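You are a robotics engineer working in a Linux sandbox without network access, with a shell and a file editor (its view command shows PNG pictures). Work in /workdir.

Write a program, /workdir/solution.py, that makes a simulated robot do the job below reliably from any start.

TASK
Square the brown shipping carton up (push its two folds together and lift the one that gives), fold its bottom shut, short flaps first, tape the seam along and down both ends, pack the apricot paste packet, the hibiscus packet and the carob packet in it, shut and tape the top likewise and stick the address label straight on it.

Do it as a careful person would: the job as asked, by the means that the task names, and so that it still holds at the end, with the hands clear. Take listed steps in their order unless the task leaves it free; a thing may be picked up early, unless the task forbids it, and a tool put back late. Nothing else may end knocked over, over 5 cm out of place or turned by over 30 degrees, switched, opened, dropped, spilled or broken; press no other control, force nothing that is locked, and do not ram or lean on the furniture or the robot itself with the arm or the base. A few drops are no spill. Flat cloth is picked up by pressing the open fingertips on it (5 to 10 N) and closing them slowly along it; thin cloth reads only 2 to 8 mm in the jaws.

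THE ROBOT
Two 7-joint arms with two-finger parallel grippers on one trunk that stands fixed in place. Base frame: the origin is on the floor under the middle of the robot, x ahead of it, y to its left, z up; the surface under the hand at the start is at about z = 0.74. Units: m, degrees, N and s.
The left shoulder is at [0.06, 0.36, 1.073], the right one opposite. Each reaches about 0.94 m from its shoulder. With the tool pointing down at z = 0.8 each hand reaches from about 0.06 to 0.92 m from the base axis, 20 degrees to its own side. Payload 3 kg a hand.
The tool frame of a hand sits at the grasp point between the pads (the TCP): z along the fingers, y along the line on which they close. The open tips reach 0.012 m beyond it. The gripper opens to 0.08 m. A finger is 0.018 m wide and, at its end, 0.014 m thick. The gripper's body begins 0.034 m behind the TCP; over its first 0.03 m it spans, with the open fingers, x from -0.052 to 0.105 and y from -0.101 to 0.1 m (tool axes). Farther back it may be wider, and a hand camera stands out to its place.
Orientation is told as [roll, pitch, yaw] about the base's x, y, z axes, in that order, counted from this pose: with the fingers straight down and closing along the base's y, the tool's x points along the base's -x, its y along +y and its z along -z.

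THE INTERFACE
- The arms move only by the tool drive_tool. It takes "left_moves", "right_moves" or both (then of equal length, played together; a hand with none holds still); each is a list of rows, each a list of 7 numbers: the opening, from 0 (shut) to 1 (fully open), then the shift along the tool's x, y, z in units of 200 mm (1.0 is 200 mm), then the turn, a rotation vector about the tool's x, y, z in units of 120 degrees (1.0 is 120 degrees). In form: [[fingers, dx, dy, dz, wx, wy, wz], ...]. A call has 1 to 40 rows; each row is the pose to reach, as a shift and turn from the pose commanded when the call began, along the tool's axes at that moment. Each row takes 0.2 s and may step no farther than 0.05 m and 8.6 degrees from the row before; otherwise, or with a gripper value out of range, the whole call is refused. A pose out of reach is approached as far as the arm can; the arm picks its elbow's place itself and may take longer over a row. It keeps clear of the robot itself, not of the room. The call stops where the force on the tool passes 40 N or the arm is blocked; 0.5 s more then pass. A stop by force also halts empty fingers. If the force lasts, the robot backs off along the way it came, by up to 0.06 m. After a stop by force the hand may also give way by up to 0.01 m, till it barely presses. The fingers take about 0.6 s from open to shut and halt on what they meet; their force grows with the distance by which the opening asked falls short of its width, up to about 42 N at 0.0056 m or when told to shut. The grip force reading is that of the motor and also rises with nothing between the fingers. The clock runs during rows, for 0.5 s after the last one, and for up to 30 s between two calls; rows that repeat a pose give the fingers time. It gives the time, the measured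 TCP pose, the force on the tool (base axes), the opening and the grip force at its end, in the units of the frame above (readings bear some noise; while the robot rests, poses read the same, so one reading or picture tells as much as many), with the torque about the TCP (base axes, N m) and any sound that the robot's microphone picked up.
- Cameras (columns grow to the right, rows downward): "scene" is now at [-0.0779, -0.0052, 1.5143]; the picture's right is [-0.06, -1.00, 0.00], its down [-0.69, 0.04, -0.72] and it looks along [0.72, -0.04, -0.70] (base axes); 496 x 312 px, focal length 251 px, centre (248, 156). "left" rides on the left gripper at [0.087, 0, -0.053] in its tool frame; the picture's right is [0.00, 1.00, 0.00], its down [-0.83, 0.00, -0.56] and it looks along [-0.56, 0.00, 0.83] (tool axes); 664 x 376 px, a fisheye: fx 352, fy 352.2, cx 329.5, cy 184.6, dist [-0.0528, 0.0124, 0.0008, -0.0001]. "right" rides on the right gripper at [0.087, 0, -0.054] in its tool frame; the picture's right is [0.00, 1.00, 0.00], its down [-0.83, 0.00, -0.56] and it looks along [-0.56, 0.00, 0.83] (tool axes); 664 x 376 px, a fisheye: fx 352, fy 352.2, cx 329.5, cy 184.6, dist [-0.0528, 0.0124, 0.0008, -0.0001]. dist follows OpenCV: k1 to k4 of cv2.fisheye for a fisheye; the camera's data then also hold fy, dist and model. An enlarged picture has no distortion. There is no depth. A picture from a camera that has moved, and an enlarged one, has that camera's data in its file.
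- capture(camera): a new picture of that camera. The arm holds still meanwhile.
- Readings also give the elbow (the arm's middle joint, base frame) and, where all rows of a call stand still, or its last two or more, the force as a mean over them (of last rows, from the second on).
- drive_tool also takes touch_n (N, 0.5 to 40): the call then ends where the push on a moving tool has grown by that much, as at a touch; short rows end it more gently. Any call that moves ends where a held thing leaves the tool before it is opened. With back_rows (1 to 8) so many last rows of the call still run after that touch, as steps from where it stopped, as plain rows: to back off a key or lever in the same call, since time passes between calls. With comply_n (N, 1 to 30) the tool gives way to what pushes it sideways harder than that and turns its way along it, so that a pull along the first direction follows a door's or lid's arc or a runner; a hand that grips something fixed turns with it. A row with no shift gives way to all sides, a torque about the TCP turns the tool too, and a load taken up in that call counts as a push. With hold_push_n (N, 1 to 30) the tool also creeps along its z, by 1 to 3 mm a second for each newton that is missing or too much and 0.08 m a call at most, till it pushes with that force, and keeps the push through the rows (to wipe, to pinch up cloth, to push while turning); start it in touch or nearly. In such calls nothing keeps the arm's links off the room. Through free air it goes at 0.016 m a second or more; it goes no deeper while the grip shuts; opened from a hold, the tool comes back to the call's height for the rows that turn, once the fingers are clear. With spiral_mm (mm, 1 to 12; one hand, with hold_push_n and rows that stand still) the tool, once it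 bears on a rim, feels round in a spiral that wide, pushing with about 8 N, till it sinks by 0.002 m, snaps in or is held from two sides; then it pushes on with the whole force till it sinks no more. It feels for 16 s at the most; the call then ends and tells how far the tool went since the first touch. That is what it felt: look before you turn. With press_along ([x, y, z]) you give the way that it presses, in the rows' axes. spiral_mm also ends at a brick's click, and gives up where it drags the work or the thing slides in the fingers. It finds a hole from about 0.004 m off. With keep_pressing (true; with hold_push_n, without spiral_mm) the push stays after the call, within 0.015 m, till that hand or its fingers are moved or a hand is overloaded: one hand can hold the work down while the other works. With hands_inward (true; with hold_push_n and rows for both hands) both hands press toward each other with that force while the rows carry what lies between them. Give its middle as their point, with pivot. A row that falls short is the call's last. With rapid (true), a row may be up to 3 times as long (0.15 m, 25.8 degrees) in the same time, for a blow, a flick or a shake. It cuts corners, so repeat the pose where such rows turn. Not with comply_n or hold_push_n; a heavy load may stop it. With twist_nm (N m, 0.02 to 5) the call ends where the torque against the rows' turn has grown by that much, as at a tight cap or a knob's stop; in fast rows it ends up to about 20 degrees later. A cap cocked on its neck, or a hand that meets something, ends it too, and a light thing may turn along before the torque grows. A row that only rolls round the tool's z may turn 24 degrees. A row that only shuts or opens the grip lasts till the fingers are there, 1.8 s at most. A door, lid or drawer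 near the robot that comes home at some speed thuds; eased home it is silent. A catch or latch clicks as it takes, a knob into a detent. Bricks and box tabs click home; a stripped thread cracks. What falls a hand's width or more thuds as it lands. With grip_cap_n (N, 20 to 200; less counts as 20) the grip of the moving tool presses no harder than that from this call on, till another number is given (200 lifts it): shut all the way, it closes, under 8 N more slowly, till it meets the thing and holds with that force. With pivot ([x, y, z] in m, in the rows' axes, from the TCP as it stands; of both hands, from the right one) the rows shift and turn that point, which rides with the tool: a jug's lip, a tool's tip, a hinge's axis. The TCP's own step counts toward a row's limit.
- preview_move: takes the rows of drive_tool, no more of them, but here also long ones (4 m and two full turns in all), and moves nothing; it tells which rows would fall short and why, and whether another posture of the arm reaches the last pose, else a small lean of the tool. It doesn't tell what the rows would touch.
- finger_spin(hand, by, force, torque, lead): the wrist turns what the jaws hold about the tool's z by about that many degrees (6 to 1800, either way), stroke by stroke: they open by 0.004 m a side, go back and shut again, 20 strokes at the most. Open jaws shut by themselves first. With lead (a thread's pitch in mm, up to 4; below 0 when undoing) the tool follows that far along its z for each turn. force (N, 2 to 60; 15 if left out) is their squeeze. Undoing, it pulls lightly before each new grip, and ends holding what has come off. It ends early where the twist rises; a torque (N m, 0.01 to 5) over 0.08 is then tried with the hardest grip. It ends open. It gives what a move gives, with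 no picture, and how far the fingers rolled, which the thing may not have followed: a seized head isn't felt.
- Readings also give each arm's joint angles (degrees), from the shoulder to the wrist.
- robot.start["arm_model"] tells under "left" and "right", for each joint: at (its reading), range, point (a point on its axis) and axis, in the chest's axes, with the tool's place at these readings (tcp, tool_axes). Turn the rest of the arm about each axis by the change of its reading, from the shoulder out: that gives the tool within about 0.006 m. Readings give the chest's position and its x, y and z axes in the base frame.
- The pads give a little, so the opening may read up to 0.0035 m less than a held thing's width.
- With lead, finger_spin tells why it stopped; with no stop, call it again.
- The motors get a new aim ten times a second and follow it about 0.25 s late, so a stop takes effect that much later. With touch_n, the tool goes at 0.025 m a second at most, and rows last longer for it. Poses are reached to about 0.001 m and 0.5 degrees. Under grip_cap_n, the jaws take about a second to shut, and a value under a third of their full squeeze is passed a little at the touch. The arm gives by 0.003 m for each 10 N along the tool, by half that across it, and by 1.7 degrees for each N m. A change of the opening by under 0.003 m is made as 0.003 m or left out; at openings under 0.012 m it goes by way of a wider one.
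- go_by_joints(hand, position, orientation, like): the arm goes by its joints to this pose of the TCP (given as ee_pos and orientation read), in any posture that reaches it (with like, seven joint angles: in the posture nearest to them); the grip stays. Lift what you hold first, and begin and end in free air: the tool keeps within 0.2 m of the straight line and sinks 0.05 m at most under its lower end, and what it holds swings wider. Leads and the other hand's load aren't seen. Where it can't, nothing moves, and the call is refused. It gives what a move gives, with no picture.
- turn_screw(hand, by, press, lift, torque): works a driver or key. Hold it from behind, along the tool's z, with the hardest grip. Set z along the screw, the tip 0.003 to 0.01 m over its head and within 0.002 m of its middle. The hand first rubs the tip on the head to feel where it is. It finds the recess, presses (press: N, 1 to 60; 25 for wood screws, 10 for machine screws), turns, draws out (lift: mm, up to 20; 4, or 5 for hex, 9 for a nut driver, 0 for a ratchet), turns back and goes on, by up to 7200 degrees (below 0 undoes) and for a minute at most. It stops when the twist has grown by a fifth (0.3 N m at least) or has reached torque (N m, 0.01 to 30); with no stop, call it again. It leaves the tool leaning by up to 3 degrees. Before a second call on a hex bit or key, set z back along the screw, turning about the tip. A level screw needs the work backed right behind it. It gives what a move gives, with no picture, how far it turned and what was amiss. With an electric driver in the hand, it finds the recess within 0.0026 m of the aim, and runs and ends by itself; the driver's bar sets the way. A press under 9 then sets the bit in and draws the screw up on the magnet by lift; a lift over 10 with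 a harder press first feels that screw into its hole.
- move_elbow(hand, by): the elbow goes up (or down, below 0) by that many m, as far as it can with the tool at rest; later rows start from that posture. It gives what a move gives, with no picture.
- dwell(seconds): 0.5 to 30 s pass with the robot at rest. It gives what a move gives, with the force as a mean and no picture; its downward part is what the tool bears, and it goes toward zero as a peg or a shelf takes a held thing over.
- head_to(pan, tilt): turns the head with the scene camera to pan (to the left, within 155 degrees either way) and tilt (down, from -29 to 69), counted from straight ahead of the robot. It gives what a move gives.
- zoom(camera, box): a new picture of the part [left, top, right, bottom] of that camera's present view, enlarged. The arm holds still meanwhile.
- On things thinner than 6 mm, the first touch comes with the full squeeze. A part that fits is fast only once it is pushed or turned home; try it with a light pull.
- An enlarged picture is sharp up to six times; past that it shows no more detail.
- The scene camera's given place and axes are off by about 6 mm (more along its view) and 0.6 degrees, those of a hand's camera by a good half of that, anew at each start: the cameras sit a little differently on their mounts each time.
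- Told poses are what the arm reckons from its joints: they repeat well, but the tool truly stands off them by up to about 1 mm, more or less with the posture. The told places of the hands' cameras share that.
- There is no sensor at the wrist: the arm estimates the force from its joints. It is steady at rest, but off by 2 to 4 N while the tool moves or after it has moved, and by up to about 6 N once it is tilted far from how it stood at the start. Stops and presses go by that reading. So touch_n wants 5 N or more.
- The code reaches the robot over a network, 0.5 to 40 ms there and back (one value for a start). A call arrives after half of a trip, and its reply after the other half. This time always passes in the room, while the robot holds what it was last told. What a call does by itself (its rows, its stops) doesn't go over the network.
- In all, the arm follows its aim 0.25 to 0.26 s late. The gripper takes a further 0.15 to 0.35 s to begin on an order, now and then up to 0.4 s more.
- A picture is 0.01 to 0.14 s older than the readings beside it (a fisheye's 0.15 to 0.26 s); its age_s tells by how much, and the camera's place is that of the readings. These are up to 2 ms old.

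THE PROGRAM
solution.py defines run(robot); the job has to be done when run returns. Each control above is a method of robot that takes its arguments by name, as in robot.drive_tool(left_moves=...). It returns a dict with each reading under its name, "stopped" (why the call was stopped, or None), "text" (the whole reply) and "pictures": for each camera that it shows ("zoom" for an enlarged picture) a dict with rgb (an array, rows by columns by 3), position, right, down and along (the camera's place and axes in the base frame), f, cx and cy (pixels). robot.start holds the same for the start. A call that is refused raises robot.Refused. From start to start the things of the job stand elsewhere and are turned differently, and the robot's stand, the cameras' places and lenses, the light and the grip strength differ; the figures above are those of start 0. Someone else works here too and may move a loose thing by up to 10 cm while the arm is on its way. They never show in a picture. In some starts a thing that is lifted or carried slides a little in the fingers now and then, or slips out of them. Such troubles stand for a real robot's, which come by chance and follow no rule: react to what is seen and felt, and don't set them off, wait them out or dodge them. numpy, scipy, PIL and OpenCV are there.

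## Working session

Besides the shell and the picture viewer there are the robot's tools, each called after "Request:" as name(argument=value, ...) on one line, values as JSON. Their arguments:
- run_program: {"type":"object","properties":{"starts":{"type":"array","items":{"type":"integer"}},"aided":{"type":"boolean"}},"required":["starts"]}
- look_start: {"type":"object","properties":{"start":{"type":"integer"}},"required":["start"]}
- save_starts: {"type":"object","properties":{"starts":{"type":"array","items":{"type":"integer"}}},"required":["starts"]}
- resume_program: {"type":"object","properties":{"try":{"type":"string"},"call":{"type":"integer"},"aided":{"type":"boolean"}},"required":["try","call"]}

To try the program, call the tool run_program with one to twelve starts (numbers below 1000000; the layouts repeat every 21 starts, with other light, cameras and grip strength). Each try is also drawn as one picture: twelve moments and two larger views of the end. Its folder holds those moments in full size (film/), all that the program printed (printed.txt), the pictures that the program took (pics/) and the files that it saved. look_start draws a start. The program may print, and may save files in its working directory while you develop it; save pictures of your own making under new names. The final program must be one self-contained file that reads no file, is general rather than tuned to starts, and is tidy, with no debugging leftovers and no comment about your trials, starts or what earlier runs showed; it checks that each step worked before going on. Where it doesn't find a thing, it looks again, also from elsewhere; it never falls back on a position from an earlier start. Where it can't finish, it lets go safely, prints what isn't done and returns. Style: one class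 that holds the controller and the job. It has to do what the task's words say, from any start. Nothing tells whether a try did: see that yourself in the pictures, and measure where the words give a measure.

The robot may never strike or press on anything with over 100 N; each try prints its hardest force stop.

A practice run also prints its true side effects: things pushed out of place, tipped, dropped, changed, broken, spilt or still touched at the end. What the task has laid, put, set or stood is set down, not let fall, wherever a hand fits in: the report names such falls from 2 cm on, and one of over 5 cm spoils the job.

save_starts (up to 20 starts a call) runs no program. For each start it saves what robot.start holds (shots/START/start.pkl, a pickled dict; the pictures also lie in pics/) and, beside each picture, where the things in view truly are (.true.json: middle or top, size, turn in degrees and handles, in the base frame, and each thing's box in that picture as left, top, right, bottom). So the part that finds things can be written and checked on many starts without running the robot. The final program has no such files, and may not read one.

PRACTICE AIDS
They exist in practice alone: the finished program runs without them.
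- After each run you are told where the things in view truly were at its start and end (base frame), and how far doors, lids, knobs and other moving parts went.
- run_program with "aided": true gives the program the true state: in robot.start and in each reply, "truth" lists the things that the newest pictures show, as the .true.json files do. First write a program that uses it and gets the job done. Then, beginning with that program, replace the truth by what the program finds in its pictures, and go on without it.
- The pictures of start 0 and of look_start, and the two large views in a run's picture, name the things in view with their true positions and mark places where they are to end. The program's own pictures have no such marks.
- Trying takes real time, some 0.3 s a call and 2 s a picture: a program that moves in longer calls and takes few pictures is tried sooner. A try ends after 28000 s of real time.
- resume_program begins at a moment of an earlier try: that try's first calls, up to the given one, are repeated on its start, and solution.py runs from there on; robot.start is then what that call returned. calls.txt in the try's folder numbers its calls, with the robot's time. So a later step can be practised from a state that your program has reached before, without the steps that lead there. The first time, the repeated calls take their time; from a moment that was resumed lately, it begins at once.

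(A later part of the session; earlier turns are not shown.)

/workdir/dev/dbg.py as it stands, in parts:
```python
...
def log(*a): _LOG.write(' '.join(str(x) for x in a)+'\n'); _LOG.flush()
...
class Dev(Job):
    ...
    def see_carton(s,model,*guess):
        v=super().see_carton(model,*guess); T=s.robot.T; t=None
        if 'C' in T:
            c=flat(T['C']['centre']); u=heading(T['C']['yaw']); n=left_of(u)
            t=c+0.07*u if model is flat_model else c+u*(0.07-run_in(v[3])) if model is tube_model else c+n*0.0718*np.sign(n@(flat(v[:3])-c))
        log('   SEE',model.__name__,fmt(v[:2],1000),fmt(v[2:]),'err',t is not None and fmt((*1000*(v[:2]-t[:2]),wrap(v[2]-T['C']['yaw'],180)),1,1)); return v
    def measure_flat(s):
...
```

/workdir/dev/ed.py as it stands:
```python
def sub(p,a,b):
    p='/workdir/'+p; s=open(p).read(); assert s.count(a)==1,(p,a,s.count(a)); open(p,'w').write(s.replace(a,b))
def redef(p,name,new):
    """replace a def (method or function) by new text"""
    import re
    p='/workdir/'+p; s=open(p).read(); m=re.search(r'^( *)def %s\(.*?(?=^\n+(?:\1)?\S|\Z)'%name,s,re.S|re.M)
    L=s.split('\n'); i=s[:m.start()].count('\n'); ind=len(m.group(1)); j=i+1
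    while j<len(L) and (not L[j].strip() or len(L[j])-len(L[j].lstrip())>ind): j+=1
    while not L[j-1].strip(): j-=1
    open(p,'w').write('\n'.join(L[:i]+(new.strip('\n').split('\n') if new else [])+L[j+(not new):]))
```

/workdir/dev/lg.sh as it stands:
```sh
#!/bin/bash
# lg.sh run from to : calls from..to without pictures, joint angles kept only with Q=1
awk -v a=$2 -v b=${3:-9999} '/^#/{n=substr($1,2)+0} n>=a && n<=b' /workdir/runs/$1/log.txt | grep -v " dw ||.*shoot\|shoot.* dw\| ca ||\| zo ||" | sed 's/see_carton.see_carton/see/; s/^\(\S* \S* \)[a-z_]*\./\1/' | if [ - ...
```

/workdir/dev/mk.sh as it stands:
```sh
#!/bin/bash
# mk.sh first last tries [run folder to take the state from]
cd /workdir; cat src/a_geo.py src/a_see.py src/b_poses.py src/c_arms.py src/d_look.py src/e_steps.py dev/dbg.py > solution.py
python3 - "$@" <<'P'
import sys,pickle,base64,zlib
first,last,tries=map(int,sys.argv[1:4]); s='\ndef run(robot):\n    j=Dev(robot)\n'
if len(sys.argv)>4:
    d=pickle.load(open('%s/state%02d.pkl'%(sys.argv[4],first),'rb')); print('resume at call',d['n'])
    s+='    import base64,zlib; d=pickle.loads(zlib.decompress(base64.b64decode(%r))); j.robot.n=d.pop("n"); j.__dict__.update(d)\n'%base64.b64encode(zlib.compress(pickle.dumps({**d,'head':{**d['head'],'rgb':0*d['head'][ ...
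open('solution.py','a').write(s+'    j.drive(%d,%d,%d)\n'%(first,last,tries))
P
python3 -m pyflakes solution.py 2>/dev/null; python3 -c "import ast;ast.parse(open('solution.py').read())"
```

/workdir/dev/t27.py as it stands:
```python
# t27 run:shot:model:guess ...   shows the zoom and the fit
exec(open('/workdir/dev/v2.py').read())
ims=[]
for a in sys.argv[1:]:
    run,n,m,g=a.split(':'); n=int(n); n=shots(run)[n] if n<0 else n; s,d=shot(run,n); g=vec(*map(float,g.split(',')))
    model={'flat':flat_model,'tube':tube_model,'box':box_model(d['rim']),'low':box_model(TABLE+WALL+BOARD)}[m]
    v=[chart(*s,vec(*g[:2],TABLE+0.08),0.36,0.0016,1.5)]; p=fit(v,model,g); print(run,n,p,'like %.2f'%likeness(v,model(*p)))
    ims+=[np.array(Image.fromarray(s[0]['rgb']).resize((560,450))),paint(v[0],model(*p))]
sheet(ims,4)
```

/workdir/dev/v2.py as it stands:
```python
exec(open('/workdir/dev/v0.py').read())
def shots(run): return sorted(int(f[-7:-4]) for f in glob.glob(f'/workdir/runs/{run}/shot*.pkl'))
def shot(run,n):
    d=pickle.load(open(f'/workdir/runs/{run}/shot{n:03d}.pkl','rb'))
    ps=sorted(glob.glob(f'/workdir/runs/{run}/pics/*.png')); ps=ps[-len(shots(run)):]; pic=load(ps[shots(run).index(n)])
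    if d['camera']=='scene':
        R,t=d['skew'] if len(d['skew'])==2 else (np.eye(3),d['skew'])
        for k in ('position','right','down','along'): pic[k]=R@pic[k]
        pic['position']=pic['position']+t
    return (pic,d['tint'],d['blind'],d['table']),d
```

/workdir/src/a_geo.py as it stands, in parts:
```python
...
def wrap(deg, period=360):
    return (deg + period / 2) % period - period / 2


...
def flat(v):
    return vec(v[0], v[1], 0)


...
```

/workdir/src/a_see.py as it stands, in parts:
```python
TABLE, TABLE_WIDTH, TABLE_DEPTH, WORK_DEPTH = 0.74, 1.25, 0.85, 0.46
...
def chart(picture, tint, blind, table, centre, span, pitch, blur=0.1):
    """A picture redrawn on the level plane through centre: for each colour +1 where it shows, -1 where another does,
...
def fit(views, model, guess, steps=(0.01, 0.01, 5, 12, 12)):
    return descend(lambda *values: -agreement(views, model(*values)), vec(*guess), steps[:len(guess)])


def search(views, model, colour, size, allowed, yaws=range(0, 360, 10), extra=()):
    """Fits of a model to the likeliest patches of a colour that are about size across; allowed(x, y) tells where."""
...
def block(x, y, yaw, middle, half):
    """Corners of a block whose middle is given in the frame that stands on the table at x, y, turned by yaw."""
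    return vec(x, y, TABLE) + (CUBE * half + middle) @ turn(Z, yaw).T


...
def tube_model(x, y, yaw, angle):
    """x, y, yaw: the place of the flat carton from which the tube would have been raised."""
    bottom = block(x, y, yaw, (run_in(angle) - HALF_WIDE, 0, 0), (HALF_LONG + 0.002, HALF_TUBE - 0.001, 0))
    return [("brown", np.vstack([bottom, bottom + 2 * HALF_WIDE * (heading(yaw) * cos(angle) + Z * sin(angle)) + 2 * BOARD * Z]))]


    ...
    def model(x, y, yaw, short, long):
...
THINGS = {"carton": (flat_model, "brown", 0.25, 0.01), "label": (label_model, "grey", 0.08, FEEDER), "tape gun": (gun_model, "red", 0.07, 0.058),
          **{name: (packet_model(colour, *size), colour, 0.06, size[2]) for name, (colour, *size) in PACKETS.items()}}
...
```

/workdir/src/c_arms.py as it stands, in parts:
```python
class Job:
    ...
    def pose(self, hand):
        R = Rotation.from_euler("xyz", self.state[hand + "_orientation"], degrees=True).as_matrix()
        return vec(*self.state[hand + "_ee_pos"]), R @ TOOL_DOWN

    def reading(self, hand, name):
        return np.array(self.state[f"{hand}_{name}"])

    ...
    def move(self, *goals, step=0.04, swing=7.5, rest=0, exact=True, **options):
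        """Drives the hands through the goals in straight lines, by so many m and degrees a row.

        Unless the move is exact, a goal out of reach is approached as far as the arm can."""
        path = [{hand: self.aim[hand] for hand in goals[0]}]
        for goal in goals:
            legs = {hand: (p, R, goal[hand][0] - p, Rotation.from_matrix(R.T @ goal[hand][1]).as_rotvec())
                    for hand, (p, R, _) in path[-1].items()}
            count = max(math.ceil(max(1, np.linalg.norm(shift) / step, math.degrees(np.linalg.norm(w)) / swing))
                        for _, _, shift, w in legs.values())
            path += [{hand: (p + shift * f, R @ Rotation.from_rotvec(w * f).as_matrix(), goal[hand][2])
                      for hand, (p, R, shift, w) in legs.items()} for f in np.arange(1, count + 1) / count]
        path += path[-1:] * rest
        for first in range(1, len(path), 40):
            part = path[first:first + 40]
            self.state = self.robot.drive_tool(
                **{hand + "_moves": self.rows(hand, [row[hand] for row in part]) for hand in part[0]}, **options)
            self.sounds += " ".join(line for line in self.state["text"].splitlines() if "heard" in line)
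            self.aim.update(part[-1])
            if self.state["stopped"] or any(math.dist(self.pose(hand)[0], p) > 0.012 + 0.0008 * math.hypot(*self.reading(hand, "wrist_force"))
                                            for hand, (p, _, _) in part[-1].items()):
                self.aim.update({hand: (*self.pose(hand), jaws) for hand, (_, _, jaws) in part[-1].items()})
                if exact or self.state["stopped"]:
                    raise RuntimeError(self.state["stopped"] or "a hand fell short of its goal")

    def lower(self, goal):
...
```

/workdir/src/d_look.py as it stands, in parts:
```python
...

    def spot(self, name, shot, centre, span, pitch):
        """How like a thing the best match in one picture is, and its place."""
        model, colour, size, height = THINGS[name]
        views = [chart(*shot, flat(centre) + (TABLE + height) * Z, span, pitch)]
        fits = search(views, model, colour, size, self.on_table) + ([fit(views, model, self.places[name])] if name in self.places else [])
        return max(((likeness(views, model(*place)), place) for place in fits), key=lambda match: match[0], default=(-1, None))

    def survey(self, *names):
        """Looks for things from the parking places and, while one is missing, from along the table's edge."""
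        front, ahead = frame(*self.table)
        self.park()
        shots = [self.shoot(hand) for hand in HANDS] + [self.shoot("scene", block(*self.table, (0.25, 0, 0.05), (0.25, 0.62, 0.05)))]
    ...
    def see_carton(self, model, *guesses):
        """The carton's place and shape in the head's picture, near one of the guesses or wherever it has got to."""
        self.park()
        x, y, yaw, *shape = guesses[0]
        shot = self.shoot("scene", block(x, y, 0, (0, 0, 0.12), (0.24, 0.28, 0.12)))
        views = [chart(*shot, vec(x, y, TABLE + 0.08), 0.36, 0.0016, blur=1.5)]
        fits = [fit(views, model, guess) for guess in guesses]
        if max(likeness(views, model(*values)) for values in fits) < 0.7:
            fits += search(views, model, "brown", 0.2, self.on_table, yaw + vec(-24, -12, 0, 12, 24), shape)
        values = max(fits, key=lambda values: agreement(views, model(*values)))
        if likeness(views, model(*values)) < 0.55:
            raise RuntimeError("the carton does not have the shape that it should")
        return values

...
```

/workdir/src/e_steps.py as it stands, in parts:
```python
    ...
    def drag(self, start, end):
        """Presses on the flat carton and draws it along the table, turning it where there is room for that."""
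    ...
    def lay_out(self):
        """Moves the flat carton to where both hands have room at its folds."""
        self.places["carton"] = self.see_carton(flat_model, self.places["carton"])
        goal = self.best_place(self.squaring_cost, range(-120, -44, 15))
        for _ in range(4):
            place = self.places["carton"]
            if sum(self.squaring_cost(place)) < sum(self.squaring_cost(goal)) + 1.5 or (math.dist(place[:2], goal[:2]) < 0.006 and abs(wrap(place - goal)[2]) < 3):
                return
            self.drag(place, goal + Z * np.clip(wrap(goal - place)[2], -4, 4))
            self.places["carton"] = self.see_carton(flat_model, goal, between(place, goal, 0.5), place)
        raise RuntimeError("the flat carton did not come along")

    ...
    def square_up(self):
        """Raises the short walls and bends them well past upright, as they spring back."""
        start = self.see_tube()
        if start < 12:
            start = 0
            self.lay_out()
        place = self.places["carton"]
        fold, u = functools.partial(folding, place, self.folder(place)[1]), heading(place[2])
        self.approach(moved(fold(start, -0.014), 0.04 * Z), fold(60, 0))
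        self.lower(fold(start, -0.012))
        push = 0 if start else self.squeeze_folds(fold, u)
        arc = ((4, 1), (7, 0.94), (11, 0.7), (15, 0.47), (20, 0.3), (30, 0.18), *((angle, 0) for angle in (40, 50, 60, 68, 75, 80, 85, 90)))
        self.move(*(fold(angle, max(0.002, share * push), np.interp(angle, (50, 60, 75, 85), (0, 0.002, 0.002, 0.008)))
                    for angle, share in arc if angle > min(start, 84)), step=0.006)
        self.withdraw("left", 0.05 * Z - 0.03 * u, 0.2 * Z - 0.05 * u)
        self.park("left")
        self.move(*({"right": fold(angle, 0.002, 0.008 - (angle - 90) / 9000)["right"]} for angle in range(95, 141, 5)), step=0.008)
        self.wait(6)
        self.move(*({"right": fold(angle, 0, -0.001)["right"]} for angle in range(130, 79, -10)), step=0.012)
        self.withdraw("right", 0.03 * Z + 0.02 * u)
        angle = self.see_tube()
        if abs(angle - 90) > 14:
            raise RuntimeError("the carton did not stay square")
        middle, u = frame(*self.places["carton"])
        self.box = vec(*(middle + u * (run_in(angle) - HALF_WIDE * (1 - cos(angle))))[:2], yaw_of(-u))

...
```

View /workdir/tmp/a.png

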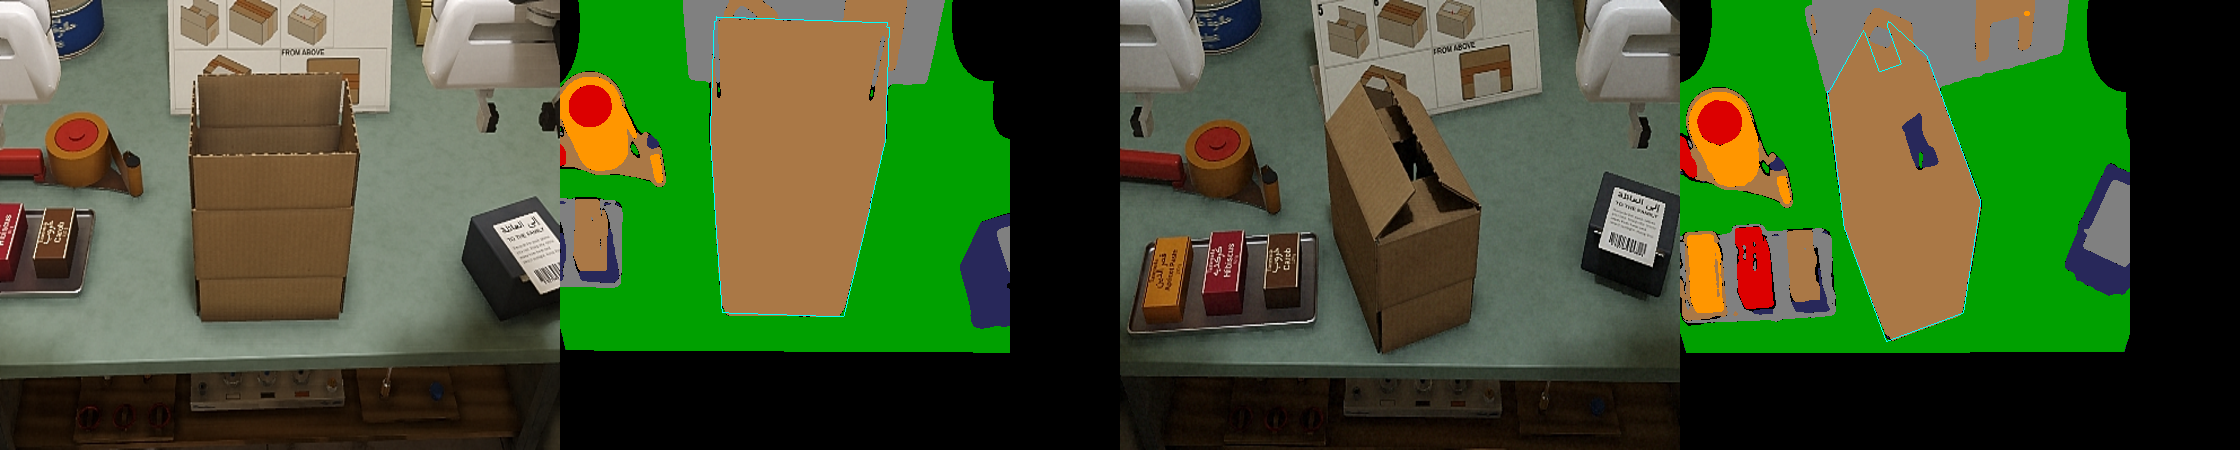

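```bash
cd /workdir; python3 - <<'P'
exec(open('dev/ed.py').read())
sub('src/d_look.py','for values in fits) < 0.7:','for values in fits) < 0.5:')
sub('src/d_look.py','model(*values)) < 0.55:','model(*values)) < 0.3:')
sub('src/e_steps.py','self.drag(place, goal + Z * np.clip(wrap(goal - place)[2], -4, 4))','self.drag(place, goal)')
sub('src/e_steps.py','''for angle in range(95, 141, 5)), step=0.008)''','''for angle in range(95, 141, 5)), step=0.008, exact=False)''')
sub('src/c_arms.py','''            if self.state["stopped"] or any(math.dist(self.pose(hand)[0], p) > 0.012 + 0.0008 * math.hypot(*self.reading(hand, "wrist_force"))
                                            for hand, (p, _, _) in part[-1].items()):
                self.aim.update({hand: (*self.pose(hand), jaws) for hand, (_, _, jaws) in part[-1].items()})
                if exact or self.state["stopped"]:
                    raise RuntimeError(self.state["stopped"] or "a hand fell short of its goal")
''','''            for hand, (p, _, jaws) in part[-1].items():
                short = math.dist(self.pose(hand)[0], p) > 0.012 + 0.0008 * math.hypot(*self.reading(hand, "wrist_force"))
                if short or self.state["stopped"] or f"{hand} hand out of reach" in self.state["text"]:
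                    self.aim[hand] = (*self.pose(hand), jaws)
                failed = failed or self.state["stopped"] or (short and exact and f"the {hand} hand fell short of its goal")
            if failed:
                raise RuntimeError(failed)
''')
sub('src/c_arms.py','''            part = path[first:first + 40]
''','''            part, failed = path[first:first + 40], None
''')
sub('dev/dbg.py',"log('   SEE',model.__name__,","log('   SEE',model.__name__,'%.2f'%s.like,")
sub('dev/dbg.py',"        v=super().see_carton(model,*guess); T","""        global likeness
        keep=likeness
        def spy(*a): s.like=keep(*a); return s.like
        likeness=spy
        try: v=super().see_carton(model,*guess)
        finally: likeness=keep
        T""")
P
grep -rh "out of reach\|would meet" runs/*/log.txt | cut -c1-200 | sed 's/[0-9.]\+/N/g' | sort | uniq -c | sort -rn | head; dev/mk.sh 0 99 1
```

```text
      9    NOTE N drive_tool ['left hand out of reach, approached as far as the arm can: row N (row N: the arm would meet the other arm; short by N m and N']
      2    NOTE N ['right hand out of reach, approached as far as the arm can: row N (row N: the arm is stretched; short by N m and N degrees)']
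      2    NOTE N ['left hand out of reach, approached as far as the arm can: row N (row N: the arm is stretched; short by N m and N degrees)']
      1    NOTE N drive_tool ['left hand out of reach, approached as far as the arm can: row N (row N: joint N, N at its end (N is at the shoulder); short by N']
```

Request:
run_program(starts=[0,2,4], aided=true)

```text
start 0: the program ran to its end; ended at 239 s after 106 calls; force stops 0; side effects: none; picture: runs/048_start0/film.png
truly, at the start (base frame, m): brown shipping carton middle [0.688, 0.038, 0.742], turned -85.0 degrees; apricot paste packet middle [0.73, 0.441, 0.759], turned -1.0 degrees; brown shipping carton inside top [0.643, 0.034, 0.813], turned -85.0 degrees; hibiscus packet middle [0.729, 0.356, 0.764], turned -1.0 degrees; carob packet middle [0.727, 0.271, 0.762], turned -1.0 degrees; address label middle [0.637, -0.451, 0.815], turned -73.0 degrees; brown shipping carton back wall middle [0.7, -0.102, 0.751], turned to 178.0 degrees (shut 90.0, open 0.0); brown shipping carton back bottom flap middle [0.614, -0.109, 0.751], turned to 0.0 degrees (shut 90.0, open 0.0); brown shipping carton back top flap middle [0.786, -0.094, 0.751], turned to 0.0 degrees (shut 90.0, open 0.0); packet tray middle [0.729, 0.356, 0.746], turned -91.0 degrees; brown shipping carton front bottom flap middle [0.602, 0.03, 0.742], turned to 0.0 degrees (shut 90.0, open 0.0); brown shipping carton left wall middle [0.685, 0.073, 0.748], turned to 2.0 degrees (shut 90.0, open 0.0); brown shipping carton front top flap middle [0.774, 0.045, 0.742], turned to 0.0 degrees (shut 90.0, open 0.0); brown shipping carton left bottom flap middle [0.603, 0.066, 0.748], turned to 0.0 degrees (shut 90.0, open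 0.0); label feeder middle [0.662, -0.443, 0.777], turned -73.0 degrees; brown shipping carton left top flap middle [0.767, 0.08, 0.748], turned to 0.0 degrees (shut 90.0, open 0.0)
truly, at the end (base frame, m): brown shipping carton middle [0.697, 0.008, 0.861], turned 20.0 degrees; apricot paste packet middle [0.73, 0.441, 0.759], turned -1.0 degrees; brown shipping carton inside top [0.673, 0.075, 0.906], turned 20.0 degrees; hibiscus packet middle [0.729, 0.356, 0.764], turned -1.0 degrees; carob packet middle [0.727, 0.271, 0.762], turned -1.0 degrees; address label middle [0.637, -0.451, 0.815], turned -73.0 degrees; packet tray middle [0.729, 0.356, 0.746], turned -91.0 degrees; red tape gun middle [0.897, 0.298, 0.769], turned -91.0 degrees; brown shipping carton right wall middle [0.776, 0.112, 0.861], turned to 88.3 degrees (shut 90.0, open 0.0); brown shipping carton right bottom flap middle [0.742, 0.101, 0.909], turned to 88.0 degrees (shut 90.0, open 0.0); brown shipping carton back bottom flap middle [0.662, 0.119, 0.935], turned to 50.1 degrees (shut 90.0, open 0.0); brown shipping carton back wall middle [0.653, 0.145, 0.861], turned to 91.7 degrees (shut 90.0, open 0.0); brown shipping carton right top flap middle [0.776, 0.112, 0.779], turned to -0.0 degrees (shut 90.0, open 0.0); brown shipping carton back top flap middle [0.653, 0.144, 0.775], turned to 1.7 degrees (shut 90.0, open 0.0); brown shipping carton front bottom flap middle [0.688, 0.034, 0.935], turned to 50.2 degrees (shut 90.0, open 0.0); brown shipping carton left bottom flap middle [0.608, 0.051, 0.909], turned to 88.0 degrees (shut 90.0, open 0.0)
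truly, parts that move: brown shipping carton back wall turns from 90 (shut) to 0 (open) degrees: 178 at the start, 45 to 178 on the way, 91.7 at the end; brown shipping carton back bottom flap turns from 90 (shut) to 0 (open) degrees: 0 at the start, -1.5 to 85.8 on the way, 50.1 at the end; brown shipping carton back top flap turns from 90 (shut) to 0 (open) degrees: 0 at the start, 0 to 1.7 on the way, 1.7 at the end; brown shipping carton front bottom flap turns from 90 (shut) to 0 (open) degrees: 0 at the start, -3 to 86.2 on the way, 50.2 at the end; brown shipping carton left wall turns from 90 (shut) to 0 (open) degrees: 2 at the start, 2 to 135 on the way, 88.3 at the end; brown shipping carton front top flap turns from 90 (shut) to 0 (open) degrees: 0 at the start, 0 to 0.7 on the way, 0.3 at the end; brown shipping carton left bottom flap turns from 90 (shut) to 0 (open) degrees: 0 at the start, 0 to 141.4 on the way, 88 at the end; brown shipping carton left top flap turns from 90 (shut) to 0 (open) degrees: 0 at the start, 0 to 0 on the way, -0 at the end
FAILED 7 tape the bottom the left hand fell short of its goal

start 2: the program ran to its end; ended at 300 s after 132 calls; force stops 0; side effects: none; picture: runs/048_start2/film.png
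truly, at the start (base frame, m): brown shipping carton middle [0.753, 0.003, 0.742], turned -89.0 degrees; apricot paste packet middle [0.663, 0.355, 0.759], turned 5.0 degrees; brown shipping carton inside top [0.708, 0.002, 0.813], turned -89.0 degrees; hibiscus packet middle [0.67, 0.27, 0.764], turned 5.0 degrees; carob packet middle [0.677, 0.185, 0.762], turned 5.0 degrees; address label middle [0.703, -0.332, 0.815], turned -114.0 degrees; packet tray middle [0.67, 0.27, 0.746], turned -85.0 degrees; brown shipping carton back bottom flap middle [0.669, -0.138, 0.751], turned to 0.0 degrees (shut 90.0, open 0.0); label feeder middle [0.727, -0.342, 0.777], turned -114.0 degrees; brown shipping carton back wall middle [0.755, -0.137, 0.751], turned to 178.0 degrees (shut 90.0, open 0.0); brown shipping carton front bottom flap middle [0.666, 0.002, 0.742], turned to 0.0 degrees (shut 90.0, open 0.0); brown shipping carton left bottom flap middle [0.67, 0.037, 0.748], turned to 0.0 degrees (shut 90.0, open 0.0); red tape gun middle [0.871, 0.351, 0.769], turned -93.0 degrees; brown shipping carton left wall middle [0.752, 0.038, 0.748], turned to 2.0 degrees (shut 90.0, open 0.0); brown shipping carton back top flap middle [0.841, -0.135, 0.751], turned to 0.0 degrees (shut 90.0, open 0.0); brown shipping carton left top flap middle [0.834, 0.04, 0.748], turned to 0.0 degrees (shut 90.0, open 0.0)
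truly, at the end (base frame, m): brown shipping carton middle [0.718, -0.055, 0.861], turned 23.0 degrees; apricot paste packet middle [0.663, 0.355, 0.759], turned 5.0 degrees; hibiscus packet middle [0.67, 0.27, 0.764], turned 5.0 degrees; carob packet middle [0.677, 0.185, 0.762], turned 5.0 degrees; address label middle [0.703, -0.332, 0.815], turned -114.0 degrees; red tape gun middle [0.872, 0.352, 0.769], turned -92.0 degrees; packet tray middle [0.67, 0.27, 0.746], turned -85.0 degrees; brown shipping carton left bottom flap middle [0.626, -0.017, 0.91], turned to 87.9 degrees (shut 90.0, open 0.0); brown shipping carton left wall middle [0.593, -0.03, 0.861], turned to 88.5 degrees (shut 90.0, open 0.0); brown shipping carton front bottom flap middle [0.707, -0.03, 0.935], turned to 50.8 degrees (shut 90.0, open 0.0); brown shipping carton back bottom flap middle [0.676, 0.053, 0.935], turned to 49.9 degrees (shut 90.0, open 0.0); brown shipping carton back wall middle [0.665, 0.078, 0.861], turned to 91.5 degrees (shut 90.0, open 0.0); brown shipping carton right wall middle [0.79, 0.053, 0.861], turned to 88.5 degrees (shut 90.0, open 0.0); brown shipping carton left top flap middle [0.593, -0.03, 0.779], turned to 0.0 degrees (shut 90.0, open 0.0); brown shipping carton right bottom flap middle [0.757, 0.04, 0.91], turned to 87.9 degrees (shut 90.0, open 0.0); label feeder middle [0.727, -0.342, 0.777], turned -114.0 degrees
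truly, parts that move: brown shipping carton back bottom flap turns from 90 (shut) to 0 (open) degrees: 0 at the start, -1.5 to 85.6 on the way, 49.9 at the end; brown shipping carton back wall turns from 90 (shut) to 0 (open) degrees: 178 at the start, 45 to 178 on the way, 91.5 at the end; brown shipping carton front bottom flap turns from 90 (shut) to 0 (open) degrees: 0 at the start, -1.9 to 87.1 on the way, 50.8 at the end; brown shipping carton left bottom flap turns from 90 (shut) to 0 (open) degrees: 0 at the start, 0 to 144.4 on the way, 87.9 at the end; brown shipping carton left wall turns from 90 (shut) to 0 (open) degrees: 2 at the start, 2 to 135 on the way, 88.5 at the end; brown shipping carton back top flap turns from 90 (shut) to 0 (open) degrees: 0 at the start, 0 to 1.2 on the way, 1.2 at the end; brown shipping carton left top flap turns from 90 (shut) to 0 (open) degrees: 0 at the start, 0 to 0 on the way, 0 at the end; brown shipping carton right bottom flap turns from 90 (shut) to 0 (open) degrees: -0 at the start, -0 to 141.9 on the way, 87.9 at the end
FAILED 7 tape the bottom the left hand fell short of its goal

start 4: the program ran to its end; ended at 53 s after 29 calls; force stops 0; side effects: none; picture: runs/048_start4/film.png
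truly, at the start (base frame, m): brown shipping carton middle [0.562, 0.435, 0.742], turned -45.0 degrees; apricot paste packet middle [0.277, 0.714, 0.759], turned 42.0 degrees; brown shipping carton inside top [0.53, 0.404, 0.813], turned -45.0 degrees; hibiscus packet middle [0.334, 0.651, 0.764], turned 42.0 degrees; carob packet middle [0.391, 0.588, 0.762], turned 42.0 degrees; address label middle [0.824, 0.167, 0.815], turned -58.0 degrees; brown shipping carton left bottom flap middle [0.479, 0.402, 0.748], turned to 0.0 degrees (shut 90.0, open 0.0); packet tray middle [0.334, 0.651, 0.746], turned -48.0 degrees; brown shipping carton left wall middle [0.537, 0.46, 0.748], turned to 2.0 degrees (shut 90.0, open 0.0); brown shipping carton front bottom flap middle [0.501, 0.374, 0.742], turned to 0.0 degrees (shut 90.0, open 0.0); brown shipping carton left top flap middle [0.595, 0.519, 0.748], turned to 0.0 degrees (shut 90.0, open 0.0); brown shipping carton front top flap middle [0.623, 0.497, 0.742], turned to 0.0 degrees (shut 90.0, open 0.0); red tape gun middle [0.459, 0.831, 0.769], turned -59.0 degrees; brown shipping carton back bottom flap middle [0.6, 0.275, 0.751], turned to 0.0 degrees (shut 90.0, open 0.0); brown shipping carton right bottom flap middle [0.628, 0.253, 0.744], turned to -0.0 degrees (shut 90.0, open 0.0); brown shipping carton back wall middle [0.661, 0.337, 0.751], turned to 178.0 degrees (shut 90.0, open 0.0)
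truly, at the end (base frame, m): brown shipping carton middle [0.562, 0.435, 0.742], turned -45.0 degrees; apricot paste packet middle [0.277, 0.714, 0.759], turned 42.0 degrees; brown shipping carton inside top [0.53, 0.404, 0.813], turned -45.0 degrees; hibiscus packet middle [0.334, 0.651, 0.764], turned 42.0 degrees; carob packet middle [0.391, 0.588, 0.762], turned 42.0 degrees; address label middle [0.824, 0.167, 0.815], turned -58.0 degrees; packet tray middle [0.334, 0.651, 0.746], turned -48.0 degrees; red tape gun middle [0.459, 0.831, 0.769], turned -59.0 degrees; brown shipping carton left wall middle [0.537, 0.46, 0.748], turned to 2.0 degrees (shut 90.0, open 0.0); brown shipping carton left top flap middle [0.595, 0.519, 0.748], turned to 0.0 degrees (shut 90.0, open 0.0); brown shipping carton left bottom flap middle [0.479, 0.402, 0.748], turned to 0.0 degrees (shut 90.0, open 0.0)
truly, parts that move: brown shipping carton left bottom flap turns from 90 (shut) to 0 (open) degrees: 0 at the start, 0 to 0 on the way, 0 at the end; brown shipping carton left wall turns from 90 (shut) to 0 (open) degrees: 2 at the start, 2 to 2 on the way, 2 at the end; brown shipping carton front bottom flap turns from 90 (shut) to 0 (open) degrees: 0 at the start, 0 to 0 on the way, 0 at the end; brown shipping carton left top flap turns from 90 (shut) to 0 (open) degrees: 0 at the start, 0 to 0 on the way, 0 at the end; brown shipping carton front top flap turns from 90 (shut) to 0 (open) degrees: 0 at the start, 0 to 0 on the way, 0 at the end; brown shipping carton back bottom flap turns from 90 (shut) to 0 (open) degrees: 0 at the start, 0 to 0 on the way, 0 at the end; brown shipping carton right bottom flap turns from 90 (shut) to 0 (open) degrees: -0 at the start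, -0 to -0 on the way, -0 at the end; brown shipping carton back wall turns from 90 (shut) to 0 (open) degrees: 178 at the start, 178 to 178 on the way, 178 at the end
FAILED 3 square the carton up the left hand cannot reach [-4.24  5.43  1.07]
```

```bash
cd /workdir; Q=1 dev/lg.sh 048_start0 98; Q=1 dev/lg.sh 048_start2 122;  dev/lg.sh 048_start4 10 | grep -v "swing_to\|rise"; python3 dev/t27.py 048_start4:-1:tube:0.611,0.386,-45,5
```

```text
   SEE model 0.74 [677 75] [19 103 50] err [4.1 -0.9 -1.0]
STEP 7 tape the bottom at call 98 t=223
#99 t226 take.reach_for.approach.swing_to go | L[691 279 1148] F[-2 -1 1] o56.0 q[13 11 -6 94 -3 70 -35] || bbf=50 btf=2 fbf=50 lbf=88 lw=88 rbf=88 rw=88 C[697 8 861] y20 t90
#100 t228 take.reach_for.approach.swing_to go | L[856 344 1070] F[0 -1 0] o56.0 q[5 46 -2 53 -9 72 -84] || bbf=50 btf=2 fbf=50 lbf=88 rbf=88 rw=88 C[697 8 861] y20 t90
#101 t230 take.reach_for.approach dr | L[876 343 856] F[0 -0 -1] o56.0 q[4 62 -2 56 -11 54 -80] || bbf=50 btf=2 fbf=50 rbf=88 rw=88 C[697 8 861] y20 t90
   SPOT tape gun 0.64 [862 514 88] err [-40 253 -1]
#104 t233 take.reach_for.approach.rise dr | L[856 343 1069] F[-0 -1 0] o56.0 q[4 46 -1 53 -10 72 -83] || bbf=50 btf=2 fbf=50 lbf=88 rbf=88 rw=88 C[697 8 861] y20 t90
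#105 t238 take.reach_for.approach.swing_to go | L[769 416 1069] F[0 -0 0] o56.0 q[-4 42 -5 55 11 94 81] || bbf=50 btf=2 fbf=50 lbf=88 rbf=88 rw=88 C[697 8 861] y20 t90
#106 t239 take.reach_for.approach dr | L[810 419 992] F[0 1 -2] o56.0 q[-6 64 -2 28 10 100 83] || bbf=50 btf=2 fbf=50 lbf=88 rbf=88 rw=88 C[697 8 861] y20 t90
   NOTE 106 ['left hand out of reach, approached as far as the arm can: row 3 (row 3: the arm is stretched; short by 0.018 m and 0.0 degrees)']
FAILED 7 RuntimeError('the left hand fell short of its goal') | move:591 < approach:662 < reach_for:883 < take:1064 < tape:1099 < drive:1322
#122 t283 see_box.see.park.swing_to go | R[605 -141 1125] F[-1 -3 -1] o56.2 q[15 6 2 103 17 74 -44] || bbf=50 fbf=51 lbf=88 lw=88 rbf=88 rw=88 C[718 -55 861] y23 t90
#123 t285 see_box.see.park.swing_to go | R[466 -251 1123] F[0 -1 1] o56.2 q[14 -24 0 136 0 68 15] || bbf=50 fbf=51 lbf=88 lw=88 rbf=88 C[718 -55 861] y23 t90
   SEE model 0.50 [698 12] [21 92 52] err [7.9 1.1 -1.7]
STEP 7 tape the bottom at call 124 t=285
#125 t287 take.reach_for.approach.swing_to go | L[696 326 1147] F[-2 1 -2] o55.9 q[6 10 -2 95 -3 69 -41] || bbf=50 fbf=51 lbf=88 lw=88 rbf=88 rw=88 C[718 -55 861] y23 t90
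#126 t289 take.reach_for.approach.swing_to go | L[858 401 1070] F[-0 0 1] o55.9 q[-1 46 1 54 -10 71 -90] || bbf=50 fbf=51 lbf=88 lw=88 rbf=88 rw=88 C[718 -55 861] y23 t90
#127 t291 take.reach_for.approach dr | L[860 400 856] F[-1 -1 -2] o55.9 q[-2 56 0 66 -13 47 -85] || fbf=51 lbf=88 lw=88 rbf=88 rw=88 C[718 -55 861] y23 t90
   SPOT tape gun 0.71 [838 561 88] err [-38 247 -0]
#130 t294 take.reach_for.approach.rise dr | L[858 401 1071] F[0 2 -1] o55.9 q[-2 45 2 55 -11 70 -89] || bbf=50 fbf=51 lbf=88 lw=88 rbf=88 rw=88 C[718 -55 861] y23 t90
#131 t298 take.reach_for.approach.swing_to go | L[765 459 1069] F[1 1 -1] o55.9 q[-8 43 -5 53 11 96 77] || bbf=50 fbf=51 lbf=88 lw=88 rbf=88 C[718 -55 861] y23 t90
#132 t300 take.reach_for.approach dr | L[806 464 977] F[-2 2 -2] o55.9 q[-10 65 -2 28 10 99 79] || bbf=50 fbf=51 lbf=88 lw=88 rbf=88 rw=88 C[718 -55 861] y23 t90
   NOTE 132 ['left hand out of reach, approached as far as the arm can: row 3 (row 3: the arm is stretched; short by 0.016 m and 0.0 degrees)']
FAILED 7 RuntimeError('the left hand fell short of its goal') | move:591 < approach:662 < reach_for:883 < take:1064 < tape:1099 < drive:1322
   SPOT carton 0.86 [612 379 135] err [0 -7 0]
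   SPOT carton 0.89 [613 394 136] err [1 8 1]
   SPOT carton 0.88 [604 379 136] err [-7 -7 1]
STEP 1 measure the carton at call 10 t=8
   SEE flat_model 0.87 [602 378] [136] err [-9.5 -7.5 0.7]
#13 t13 measure_flat.approach dr | L[526 266 1020] F[1 2 -1] o80.1 || lw=2 C[562 435 742] y-45 t0
#17 t21 measure_flat.approach dr | L[518 485 1020] F[0 1 -1] o80.1 || lw=2
   SEE flat_model 0.86 [603 378] [137] err [-8.7 -7.7 1.8]
   SEE flat_model 0.82 [616 385] [136 -16] err [4.5 -0.6 1.3]
   FLAT [614 386 315] skew [-2.2 1.3 16.1] -1.1 err [2.2 0.7 0.2]
STEP 2 find the other things at call 23 t=26
   SPOT label -0.38 [304 661 143] err [-520 494 -69]
   SPOT label 0.68 [828 170 30] err [4 3 -2]
   SPOT label 0.79 [823 161 31] err [-1 -6 -1]
   SPOT tape gun 0.62 [483 801 303] err [-1 -1 2]
   SPOT tape gun 0.14 [437 754 29] err [-46 -49 88]
   SPOT tape gun -1.00 False err None
   SPOT apricot paste packet 0.71 [273 710 45] err [-4 -4 3]
   SPOT apricot paste packet 0.30 [268 733 60] err [-9 19 18]
   SPOT apricot paste packet -0.01 [495 800 28] err [218 86 -14]
   SPOT hibiscus packet 0.56 [332 644 41] err [-2 -7 -1]
   SPOT hibiscus packet 0.64 [327 671 49] err [-7 20 7]
   SPOT hibiscus packet -1.00 False err None
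   SPOT carob packet 0.72 [386 581 43] err [-5 -7 1]
   SPOT carob packet 0.30 [363 612 81] err [-28 24 39]
   SPOT carob packet 0.70 [395 598 40] err [4 10 -2]
   PLAN bench_cost [590 341 90] [1.0 0.1 0.1 0.4 0.6]
   PLAN dock_cost [581 342 10] [2.1 0.9 1.2 1.6 0.2 0.3]
STEP 3 square the carton up at call 28 t=29
   SEE tube_model 0.77 [667 349] [314 188] err [111.7 -93.1 -1.2]
048_start4 29 [  0.619   0.388 -45.038  -1.021] like 0.75
```

```bash
cd /workdir; python3 - <<'P'
exec(open('dev/ed.py').read())
redef('src/d_look.py','spot','''
    def spot(self, name, shot, centre, span, pitch):
        """How like a thing the best match in one picture is, and its place. A good match where it was seen last counts first."""
        model, colour, size, height = THINGS[name]
        views = [chart(*shot, flat(centre) + (TABLE + height) * Z, span, pitch)]
        fits = [fit(views, model, self.places[name])] if name in self.places else []
        if not fits or likeness(views, model(*fits[0])) < 0.45:
            fits += search(views, model, colour, size, self.on_table)
        return max(((likeness(views, model(*place)), place) for place in fits if abs(place - centre)[:2].max() < span - 0.04),
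                   key=lambda match: match[0], default=(-1, None))
''')
sub('src/a_see.py','''    bottom = block(x, y, yaw, (run_in''','''    angle = min(angle, 120)
    bottom = block(x, y, yaw, (run_in''')
P
dev/mk.sh 7 99 1 runs/048_start0
```

```text
resume at call 98
```

Request:
resume_program(try="048_start0", call=98, aided=true)

```text
start 0: the program ran to its end; ended at 339 s after 63 calls; force stops 0; side effects: parcel is still touched; parcel back bottom is still touched; parcel front bottom is still touched; parcel gun is still touched; picture: runs/049_start0/film.png
truly, at the start (base frame, m): brown shipping carton middle [0.688, 0.038, 0.742], turned -85.0 degrees; apricot paste packet middle [0.73, 0.441, 0.759], turned -1.0 degrees; brown shipping carton inside top [0.643, 0.034, 0.813], turned -85.0 degrees; hibiscus packet middle [0.729, 0.356, 0.764], turned -1.0 degrees; carob packet middle [0.727, 0.271, 0.762], turned -1.0 degrees; address label middle [0.637, -0.451, 0.815], turned -73.0 degrees; brown shipping carton back wall middle [0.7, -0.102, 0.751], turned to 178.0 degrees (shut 90.0, open 0.0); brown shipping carton back bottom flap middle [0.614, -0.109, 0.751], turned to 0.0 degrees (shut 90.0, open 0.0); brown shipping carton back top flap middle [0.786, -0.094, 0.751], turned to 0.0 degrees (shut 90.0, open 0.0); packet tray middle [0.729, 0.356, 0.746], turned -91.0 degrees; brown shipping carton front bottom flap middle [0.602, 0.03, 0.742], turned to 0.0 degrees (shut 90.0, open 0.0); brown shipping carton left wall middle [0.685, 0.073, 0.748], turned to 2.0 degrees (shut 90.0, open 0.0); brown shipping carton front top flap middle [0.774, 0.045, 0.742], turned to 0.0 degrees (shut 90.0, open 0.0);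 brown shipping carton left bottom flap middle [0.603, 0.066, 0.748], turned to 0.0 degrees (shut 90.0, open 0.0); label feeder middle [0.662, -0.443, 0.777], turned -73.0 degrees; brown shipping carton left top flap middle [0.767, 0.08, 0.748], turned to 0.0 degrees (shut 90.0, open 0.0)
truly, at the end (base frame, m): brown shipping carton middle [0.68, 0.037, 0.861], turned 8.0 degrees; apricot paste packet middle [0.73, 0.441, 0.759], turned -1.0 degrees; brown shipping carton inside top [0.67, 0.108, 0.905], turned 8.0 degrees; hibiscus packet middle [0.729, 0.356, 0.764], turned -1.0 degrees; carob packet middle [0.727, 0.271, 0.762], turned -1.0 degrees; address label middle [0.637, -0.451, 0.815], turned -73.0 degrees; brown shipping carton front bottom flap middle [0.675, 0.072, 0.911], turned to 90.5 degrees (shut 90.0, open 0.0); brown shipping carton left bottom flap middle [0.598, 0.099, 0.906], turned to 91.7 degrees (shut 90.0, open 0.0); red tape gun middle [0.823, 0.125, 1.037], turned -158.0 degrees; brown shipping carton back bottom flap middle [0.663, 0.144, 0.913], turned to 87.7 degrees (shut 90.0, open 0.0); brown shipping carton left wall middle [0.563, 0.093, 0.861], turned to 90.5 degrees (shut 90.0, open 0.0); brown shipping carton right bottom flap middle [0.74, 0.117, 0.906], turned to 92.2 degrees (shut 90.0, open 0.0); brown shipping carton back wall middle [0.659, 0.179, 0.86], turned to 89.5 degrees (shut 90.0, open 0.0); brown shipping carton front top flap middle [0.68, 0.035, 0.775], turned to -2.3 degrees (shut 90.0, open 0.0); brown shipping carton left top flap middle [0.563, 0.093, 0.778], turned to -0.0 degrees (shut 90.0, open 0.0); brown shipping carton right wall middle [0.775, 0.122, 0.861], turned to 90.5 degrees (shut 90.0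, open 0.0)
truly, parts that move: brown shipping carton back wall turns from 90 (shut) to 0 (open) degrees: 178 at the start, 45 to 178 on the way, 89.5 at the end; brown shipping carton back bottom flap turns from 90 (shut) to 0 (open) degrees: 0 at the start, -1.5 to 89.4 on the way, 87.7 at the end; brown shipping carton back top flap turns from 90 (shut) to 0 (open) degrees: 0 at the start, 0 to 1.7 on the way, 1.7 at the end; brown shipping carton front bottom flap turns from 90 (shut) to 0 (open) degrees: 0 at the start, -3 to 90.5 on the way, 90.5 at the end; brown shipping carton left wall turns from 90 (shut) to 0 (open) degrees: 2 at the start, 2 to 135 on the way, 90.5 at the end; brown shipping carton front top flap turns from 90 (shut) to 0 (open) degrees: 0 at the start, -2.4 to 1.1 on the way, -2.3 at the end; brown shipping carton left bottom flap turns from 90 (shut) to 0 (open) degrees: 0 at the start, 0 to 141.4 on the way, 91.7 at the end; brown shipping carton left top flap turns from 90 (shut) to 0 (open) degrees: 0 at the start, 0 to 0 on the way, -0 at the end
FAILED 7 tape the bottom the roller did not find the carton's end
```

```bash
cd /workdir; T=1 dev/lg.sh 049_start0 99 | grep -v swing_to | sed 's/bbf.*C\[/C[/; s/run_tape.//' | cut -c1-170
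```

```text
#101 t229 take.reach_for.approach dr | L[876 342 854] F[0 1 -0] T[-0.17 0.01 -0.09] o56.0 || C[697 8 861] y20 t90
   SPOT tape gun 0.55 [904 264 270] err [2 3 1]
#104 t232 take dr | L[875 352 810] F[1 0 0] T[-0.10 -0.24 -0.15] o56.0 || C[697 8 861] y20 t90
#105 t233 take dr | L[881 358 776] F[-0 -0 2] T[-0.09 -0.02 0.03] o56.0 || C[697 8 861] y20 t90
#106 t235 take dr | L[881 358 776] F[0 0 2] T[0.05 0.03 0.04] o21.9 || C[697 8 861] y20 t90
#107 t237 take dr | L[881 358 820] F[0 -0 -4] T[0.29 0.13 -0.18] o21.9 || C[697 8 861] y20 t90
#108 t240 rise dr | L[801 360 1198] F[-0 -1 -4] T[0.43 0.08 0.05] o21.9 || C[697 8 861] y20 t90
#112 t248 dr | L[430 -3 1042] F[3 2 -6] T[-0.07 0.11 -0.58] o21.9 || C[697 8 861] y20 t90
#115 t254 steady.approach dr | R[758 -5 1008] F[-0 -0 1] T[0.15 -0.19 -0.10] o80.0 || C[697 8 861] y20 t90
#116 t255 steady dr | R[727 89 988] F[-1 -1 -1] T[0.44 -0.17 -0.19] o80.0 || C[697 8 861] y20 t90
#117 t258 steady dr | R[727 88 929] F[1 -2 6] T[0.35 0.04 0.29] o79.9 || C[683 20 861] y9 t90
#118 t258 steady dr | R[727 89 928] F[-2 -2 10] T[0.34 0.04 0.20] o79.9 || C[683 21 861] y9 t90
#119 t259 steady dr | R[727 89 928] F[-1 -2 15] T[0.36 0.09 0.23] o79.9 || C[683 21 861] y9 t90
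#120 t261 press_wall.roll dr | L[444 1 1043] F[2 0 -5] T[-0.13 0.20 -0.22] o21.9 || C[683 21 861] y9 t90
#121 t262 press_wall.roll dr | L[446 2 1043] F[2 1 -5] T[-0.18 0.15 -0.38] o21.9 || C[683 21 861] y9 t90
#122 t263 press_wall.roll dr | L[449 3 1042] F[1 -1 -5] T[-0.35 0.48 -0.45] o21.9 || C[683 21 861] y9 t90
#123 t264 press_wall.roll dr | L[451 4 1042] F[-0 -1 -6] T[-0.53 0.82 -0.70] o21.9 || C[683 21 861] y9 t90
#124 t264 press_wall.roll dr | L[451 4 1042] F[0 -2 -6] T[-0.49 0.83 -0.70] o21.9 || C[683 21 861] y9 t90
#125 t265 press_wall.roll dr | L[452 5 1042] F[-2 -2 -6] T[-0.55 0.93 -0.66] o21.9 || C[683 21 861] y9 t90
#126 t268 roll dr | L[453 5 1076] F[-2 2 -8] T[-0.42 1.05 -0.74] o21.9 || C[684 21 861] y9 t90
#127 t272 roll dr | L[464 8 1097] F[3 2 -8] T[-0.26 0.13 -0.58] o21.9 || C[684 21 861] y9 t90
#128 t273 press_top.roll dr | L[464 8 1094] F[3 2 -4] T[-0.15 -0.04 -0.67] o21.9 || C[684 21 861] y9 t90
#129 t273 press_top.roll dr | L[464 8 1093] F[2 1 -0] T[0.01 -0.39 -0.67] o21.9 || C[684 21 861] y9 t90
#130 t276 roll dr | L[487 16 1092] F[1 1 1] T[-0.05 -0.45 -0.52] o21.9 || C[684 21 861] y9 t90
#131 t277 let_go.withdraw dr | R[726 90 949] F[-0 -1 0] T[0.42 -0.12 -0.03] o80.0 || C[684 21 861] y9 t90
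#132 t279 let_go.withdraw dr | R[777 -61 998] F[-0 -0 -2] T[0.37 -0.23 -0.23] o80.0 || C[684 20 861] y9 t90
#133 t284 press_top.roll dr | L[561 42 1116] F[3 1 4] T[-0.06 -0.48 -0.63] o21.9 || C[684 19 861] y9 t90
#134 t291 press_top.roll dr | L[638 69 1128] F[2 1 4] T[-0.13 0.00 -0.79] o21.9 || C[684 19 861] y9 t90
#135 t297 press_top.roll dr | L[716 96 1124] F[2 0 -0] T[-0.48 0.23 -0.54] o21.9 || C[684 19 861] y9 t90
#136 t303 press_top.roll dr | L[792 123 1106] F[2 1 1] T[-0.35 0.47 -0.48] o21.9 || C[684 19 861] y9 t90
#137 t309 press_top.roll dr | L[861 147 1076] F[1 1 -2] T[-0.31 0.41 -0.35] o21.9 || C[684 19 861] y9 t90
#138 t311 press_top.roll dr | L[882 154 1075] F[1 2 -2] T[-0.66 0.42 -0.50] o21.9 || C[684 19 861] y9 t90
#139 t312 press_top.roll dr | L[882 154 1076] F[2 2 -2] T[-0.66 0.38 -0.51] o21.9 || C[684 19 861] y9 t90
#140 t313 press_top.roll dr | L[882 155 1075] F[3 3 0] T[-0.63 0.49 -0.45] o21.9 || C[684 19 861] y9 t90
#141 t314 steady.approach.rise dr | R[778 -62 1054] F[1 -1 -1] T[0.31 0.06 -0.09] o80.0 || C[684 19 861] y9 t90
#143 t318 steady.approach dr | R[660 -35 1009] F[0 -2 -0] T[0.49 -0.08 0.09] o80.0 || C[684 19 861] y9 t90
#144 t319 steady dr | R[628 60 990] F[1 -1 -1] T[0.29 0.13 0.08] o80.0 || C[684 19 861] y9 t90
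#145 t322 steady dr | R[627 59 927] F[-2 -4 5] T[0.38 0.15 0.06] o80.0 || C[680 36 861] y8 t90
#146 t322 steady dr | R[627 59 927] F[-2 -4 8] T[0.47 0.25 0.10] o80.0 || C[680 36 861] y8 t90
#147 t323 steady dr | R[627 60 926] F[-3 -5 13] T[0.56 0.40 0.10] o80.0 || C[679 37 861] y8 t90
#148 t328 roll dr | L[910 164 1050] F[5 2 6] T[-0.72 1.35 -0.52] o24.6 || C[680 37 861] y8 t90
#149 t328 press_wall.roll dr | L[910 164 1050] F[5 2 6] T[-0.70 1.39 -0.54] o24.6 || C[680 37 861] y8 t90
#150 t329 press_wall.roll dr | L[907 163 1049] F[6 3 6] T[-0.60 1.35 -0.73] o24.6 || C[680 37 861] y8 t90
#151 t330 press_wall.roll dr | L[904 162 1049] F[7 3 6] T[-0.52 1.36 -0.79] o24.6 || C[680 37 861] y8 t90
#152 t331 press_wall.roll dr | L[901 161 1050] F[7 4 5] T[-0.45 1.29 -0.90] o24.6 || C[680 37 861] y8 t90
#153 t332 press_wall.roll dr | L[898 161 1049] F[8 3 6] T[-0.48 1.32 -1.09] o24.6 || C[680 37 861] y8 t90
#154 t333 press_wall.roll dr | L[895 160 1049] F[6 2 5] T[-0.54 1.19 -1.00] o24.8 || C[680 37 861] y8 t90
#155 t334 press_wall.roll dr | L[892 159 1049] F[6 2 6] T[-0.54 1.32 -0.86] o24.8 || C[680 37 861] y8 t90
#156 t335 press_wall.roll dr | L[890 158 1049] F[6 2 5] T[-0.44 1.23 -0.91] o24.8 || C[680 37 861] y8 t90
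#157 t336 press_wall.roll dr | L[887 157 1049] F[6 2 6] T[-0.47 1.23 -0.83] o24.8 || C[680 37 861] y8 t90
#158 t337 press_wall.roll dr | L[884 156 1049] F[6 2 6] T[-0.52 1.39 -0.80] o24.8 || C[680 37 861] y8 t90
#159 t338 press_wall.roll dr | L[881 155 1049] F[6 3 6] T[-0.48 1.36 -0.64] o24.8 || C[680 37 861] y8 t90
#160 t338 press_wall.roll dr | L[879 154 1049] F[6 2 6] T[-0.48 1.45 -0.88] o24.8 || C[680 37 861] y8 t90
#161 t340 press_wall.roll dr | L[876 153 1049] F[5 3 6] T[-0.24 1.47 -0.81] o24.8 || C[680 37 861] y8 t90
FAILED 7 RuntimeError("the roller did not find the carton's end") | press_wall:1136 < 1181 < tape:1104 < drive:1326
```

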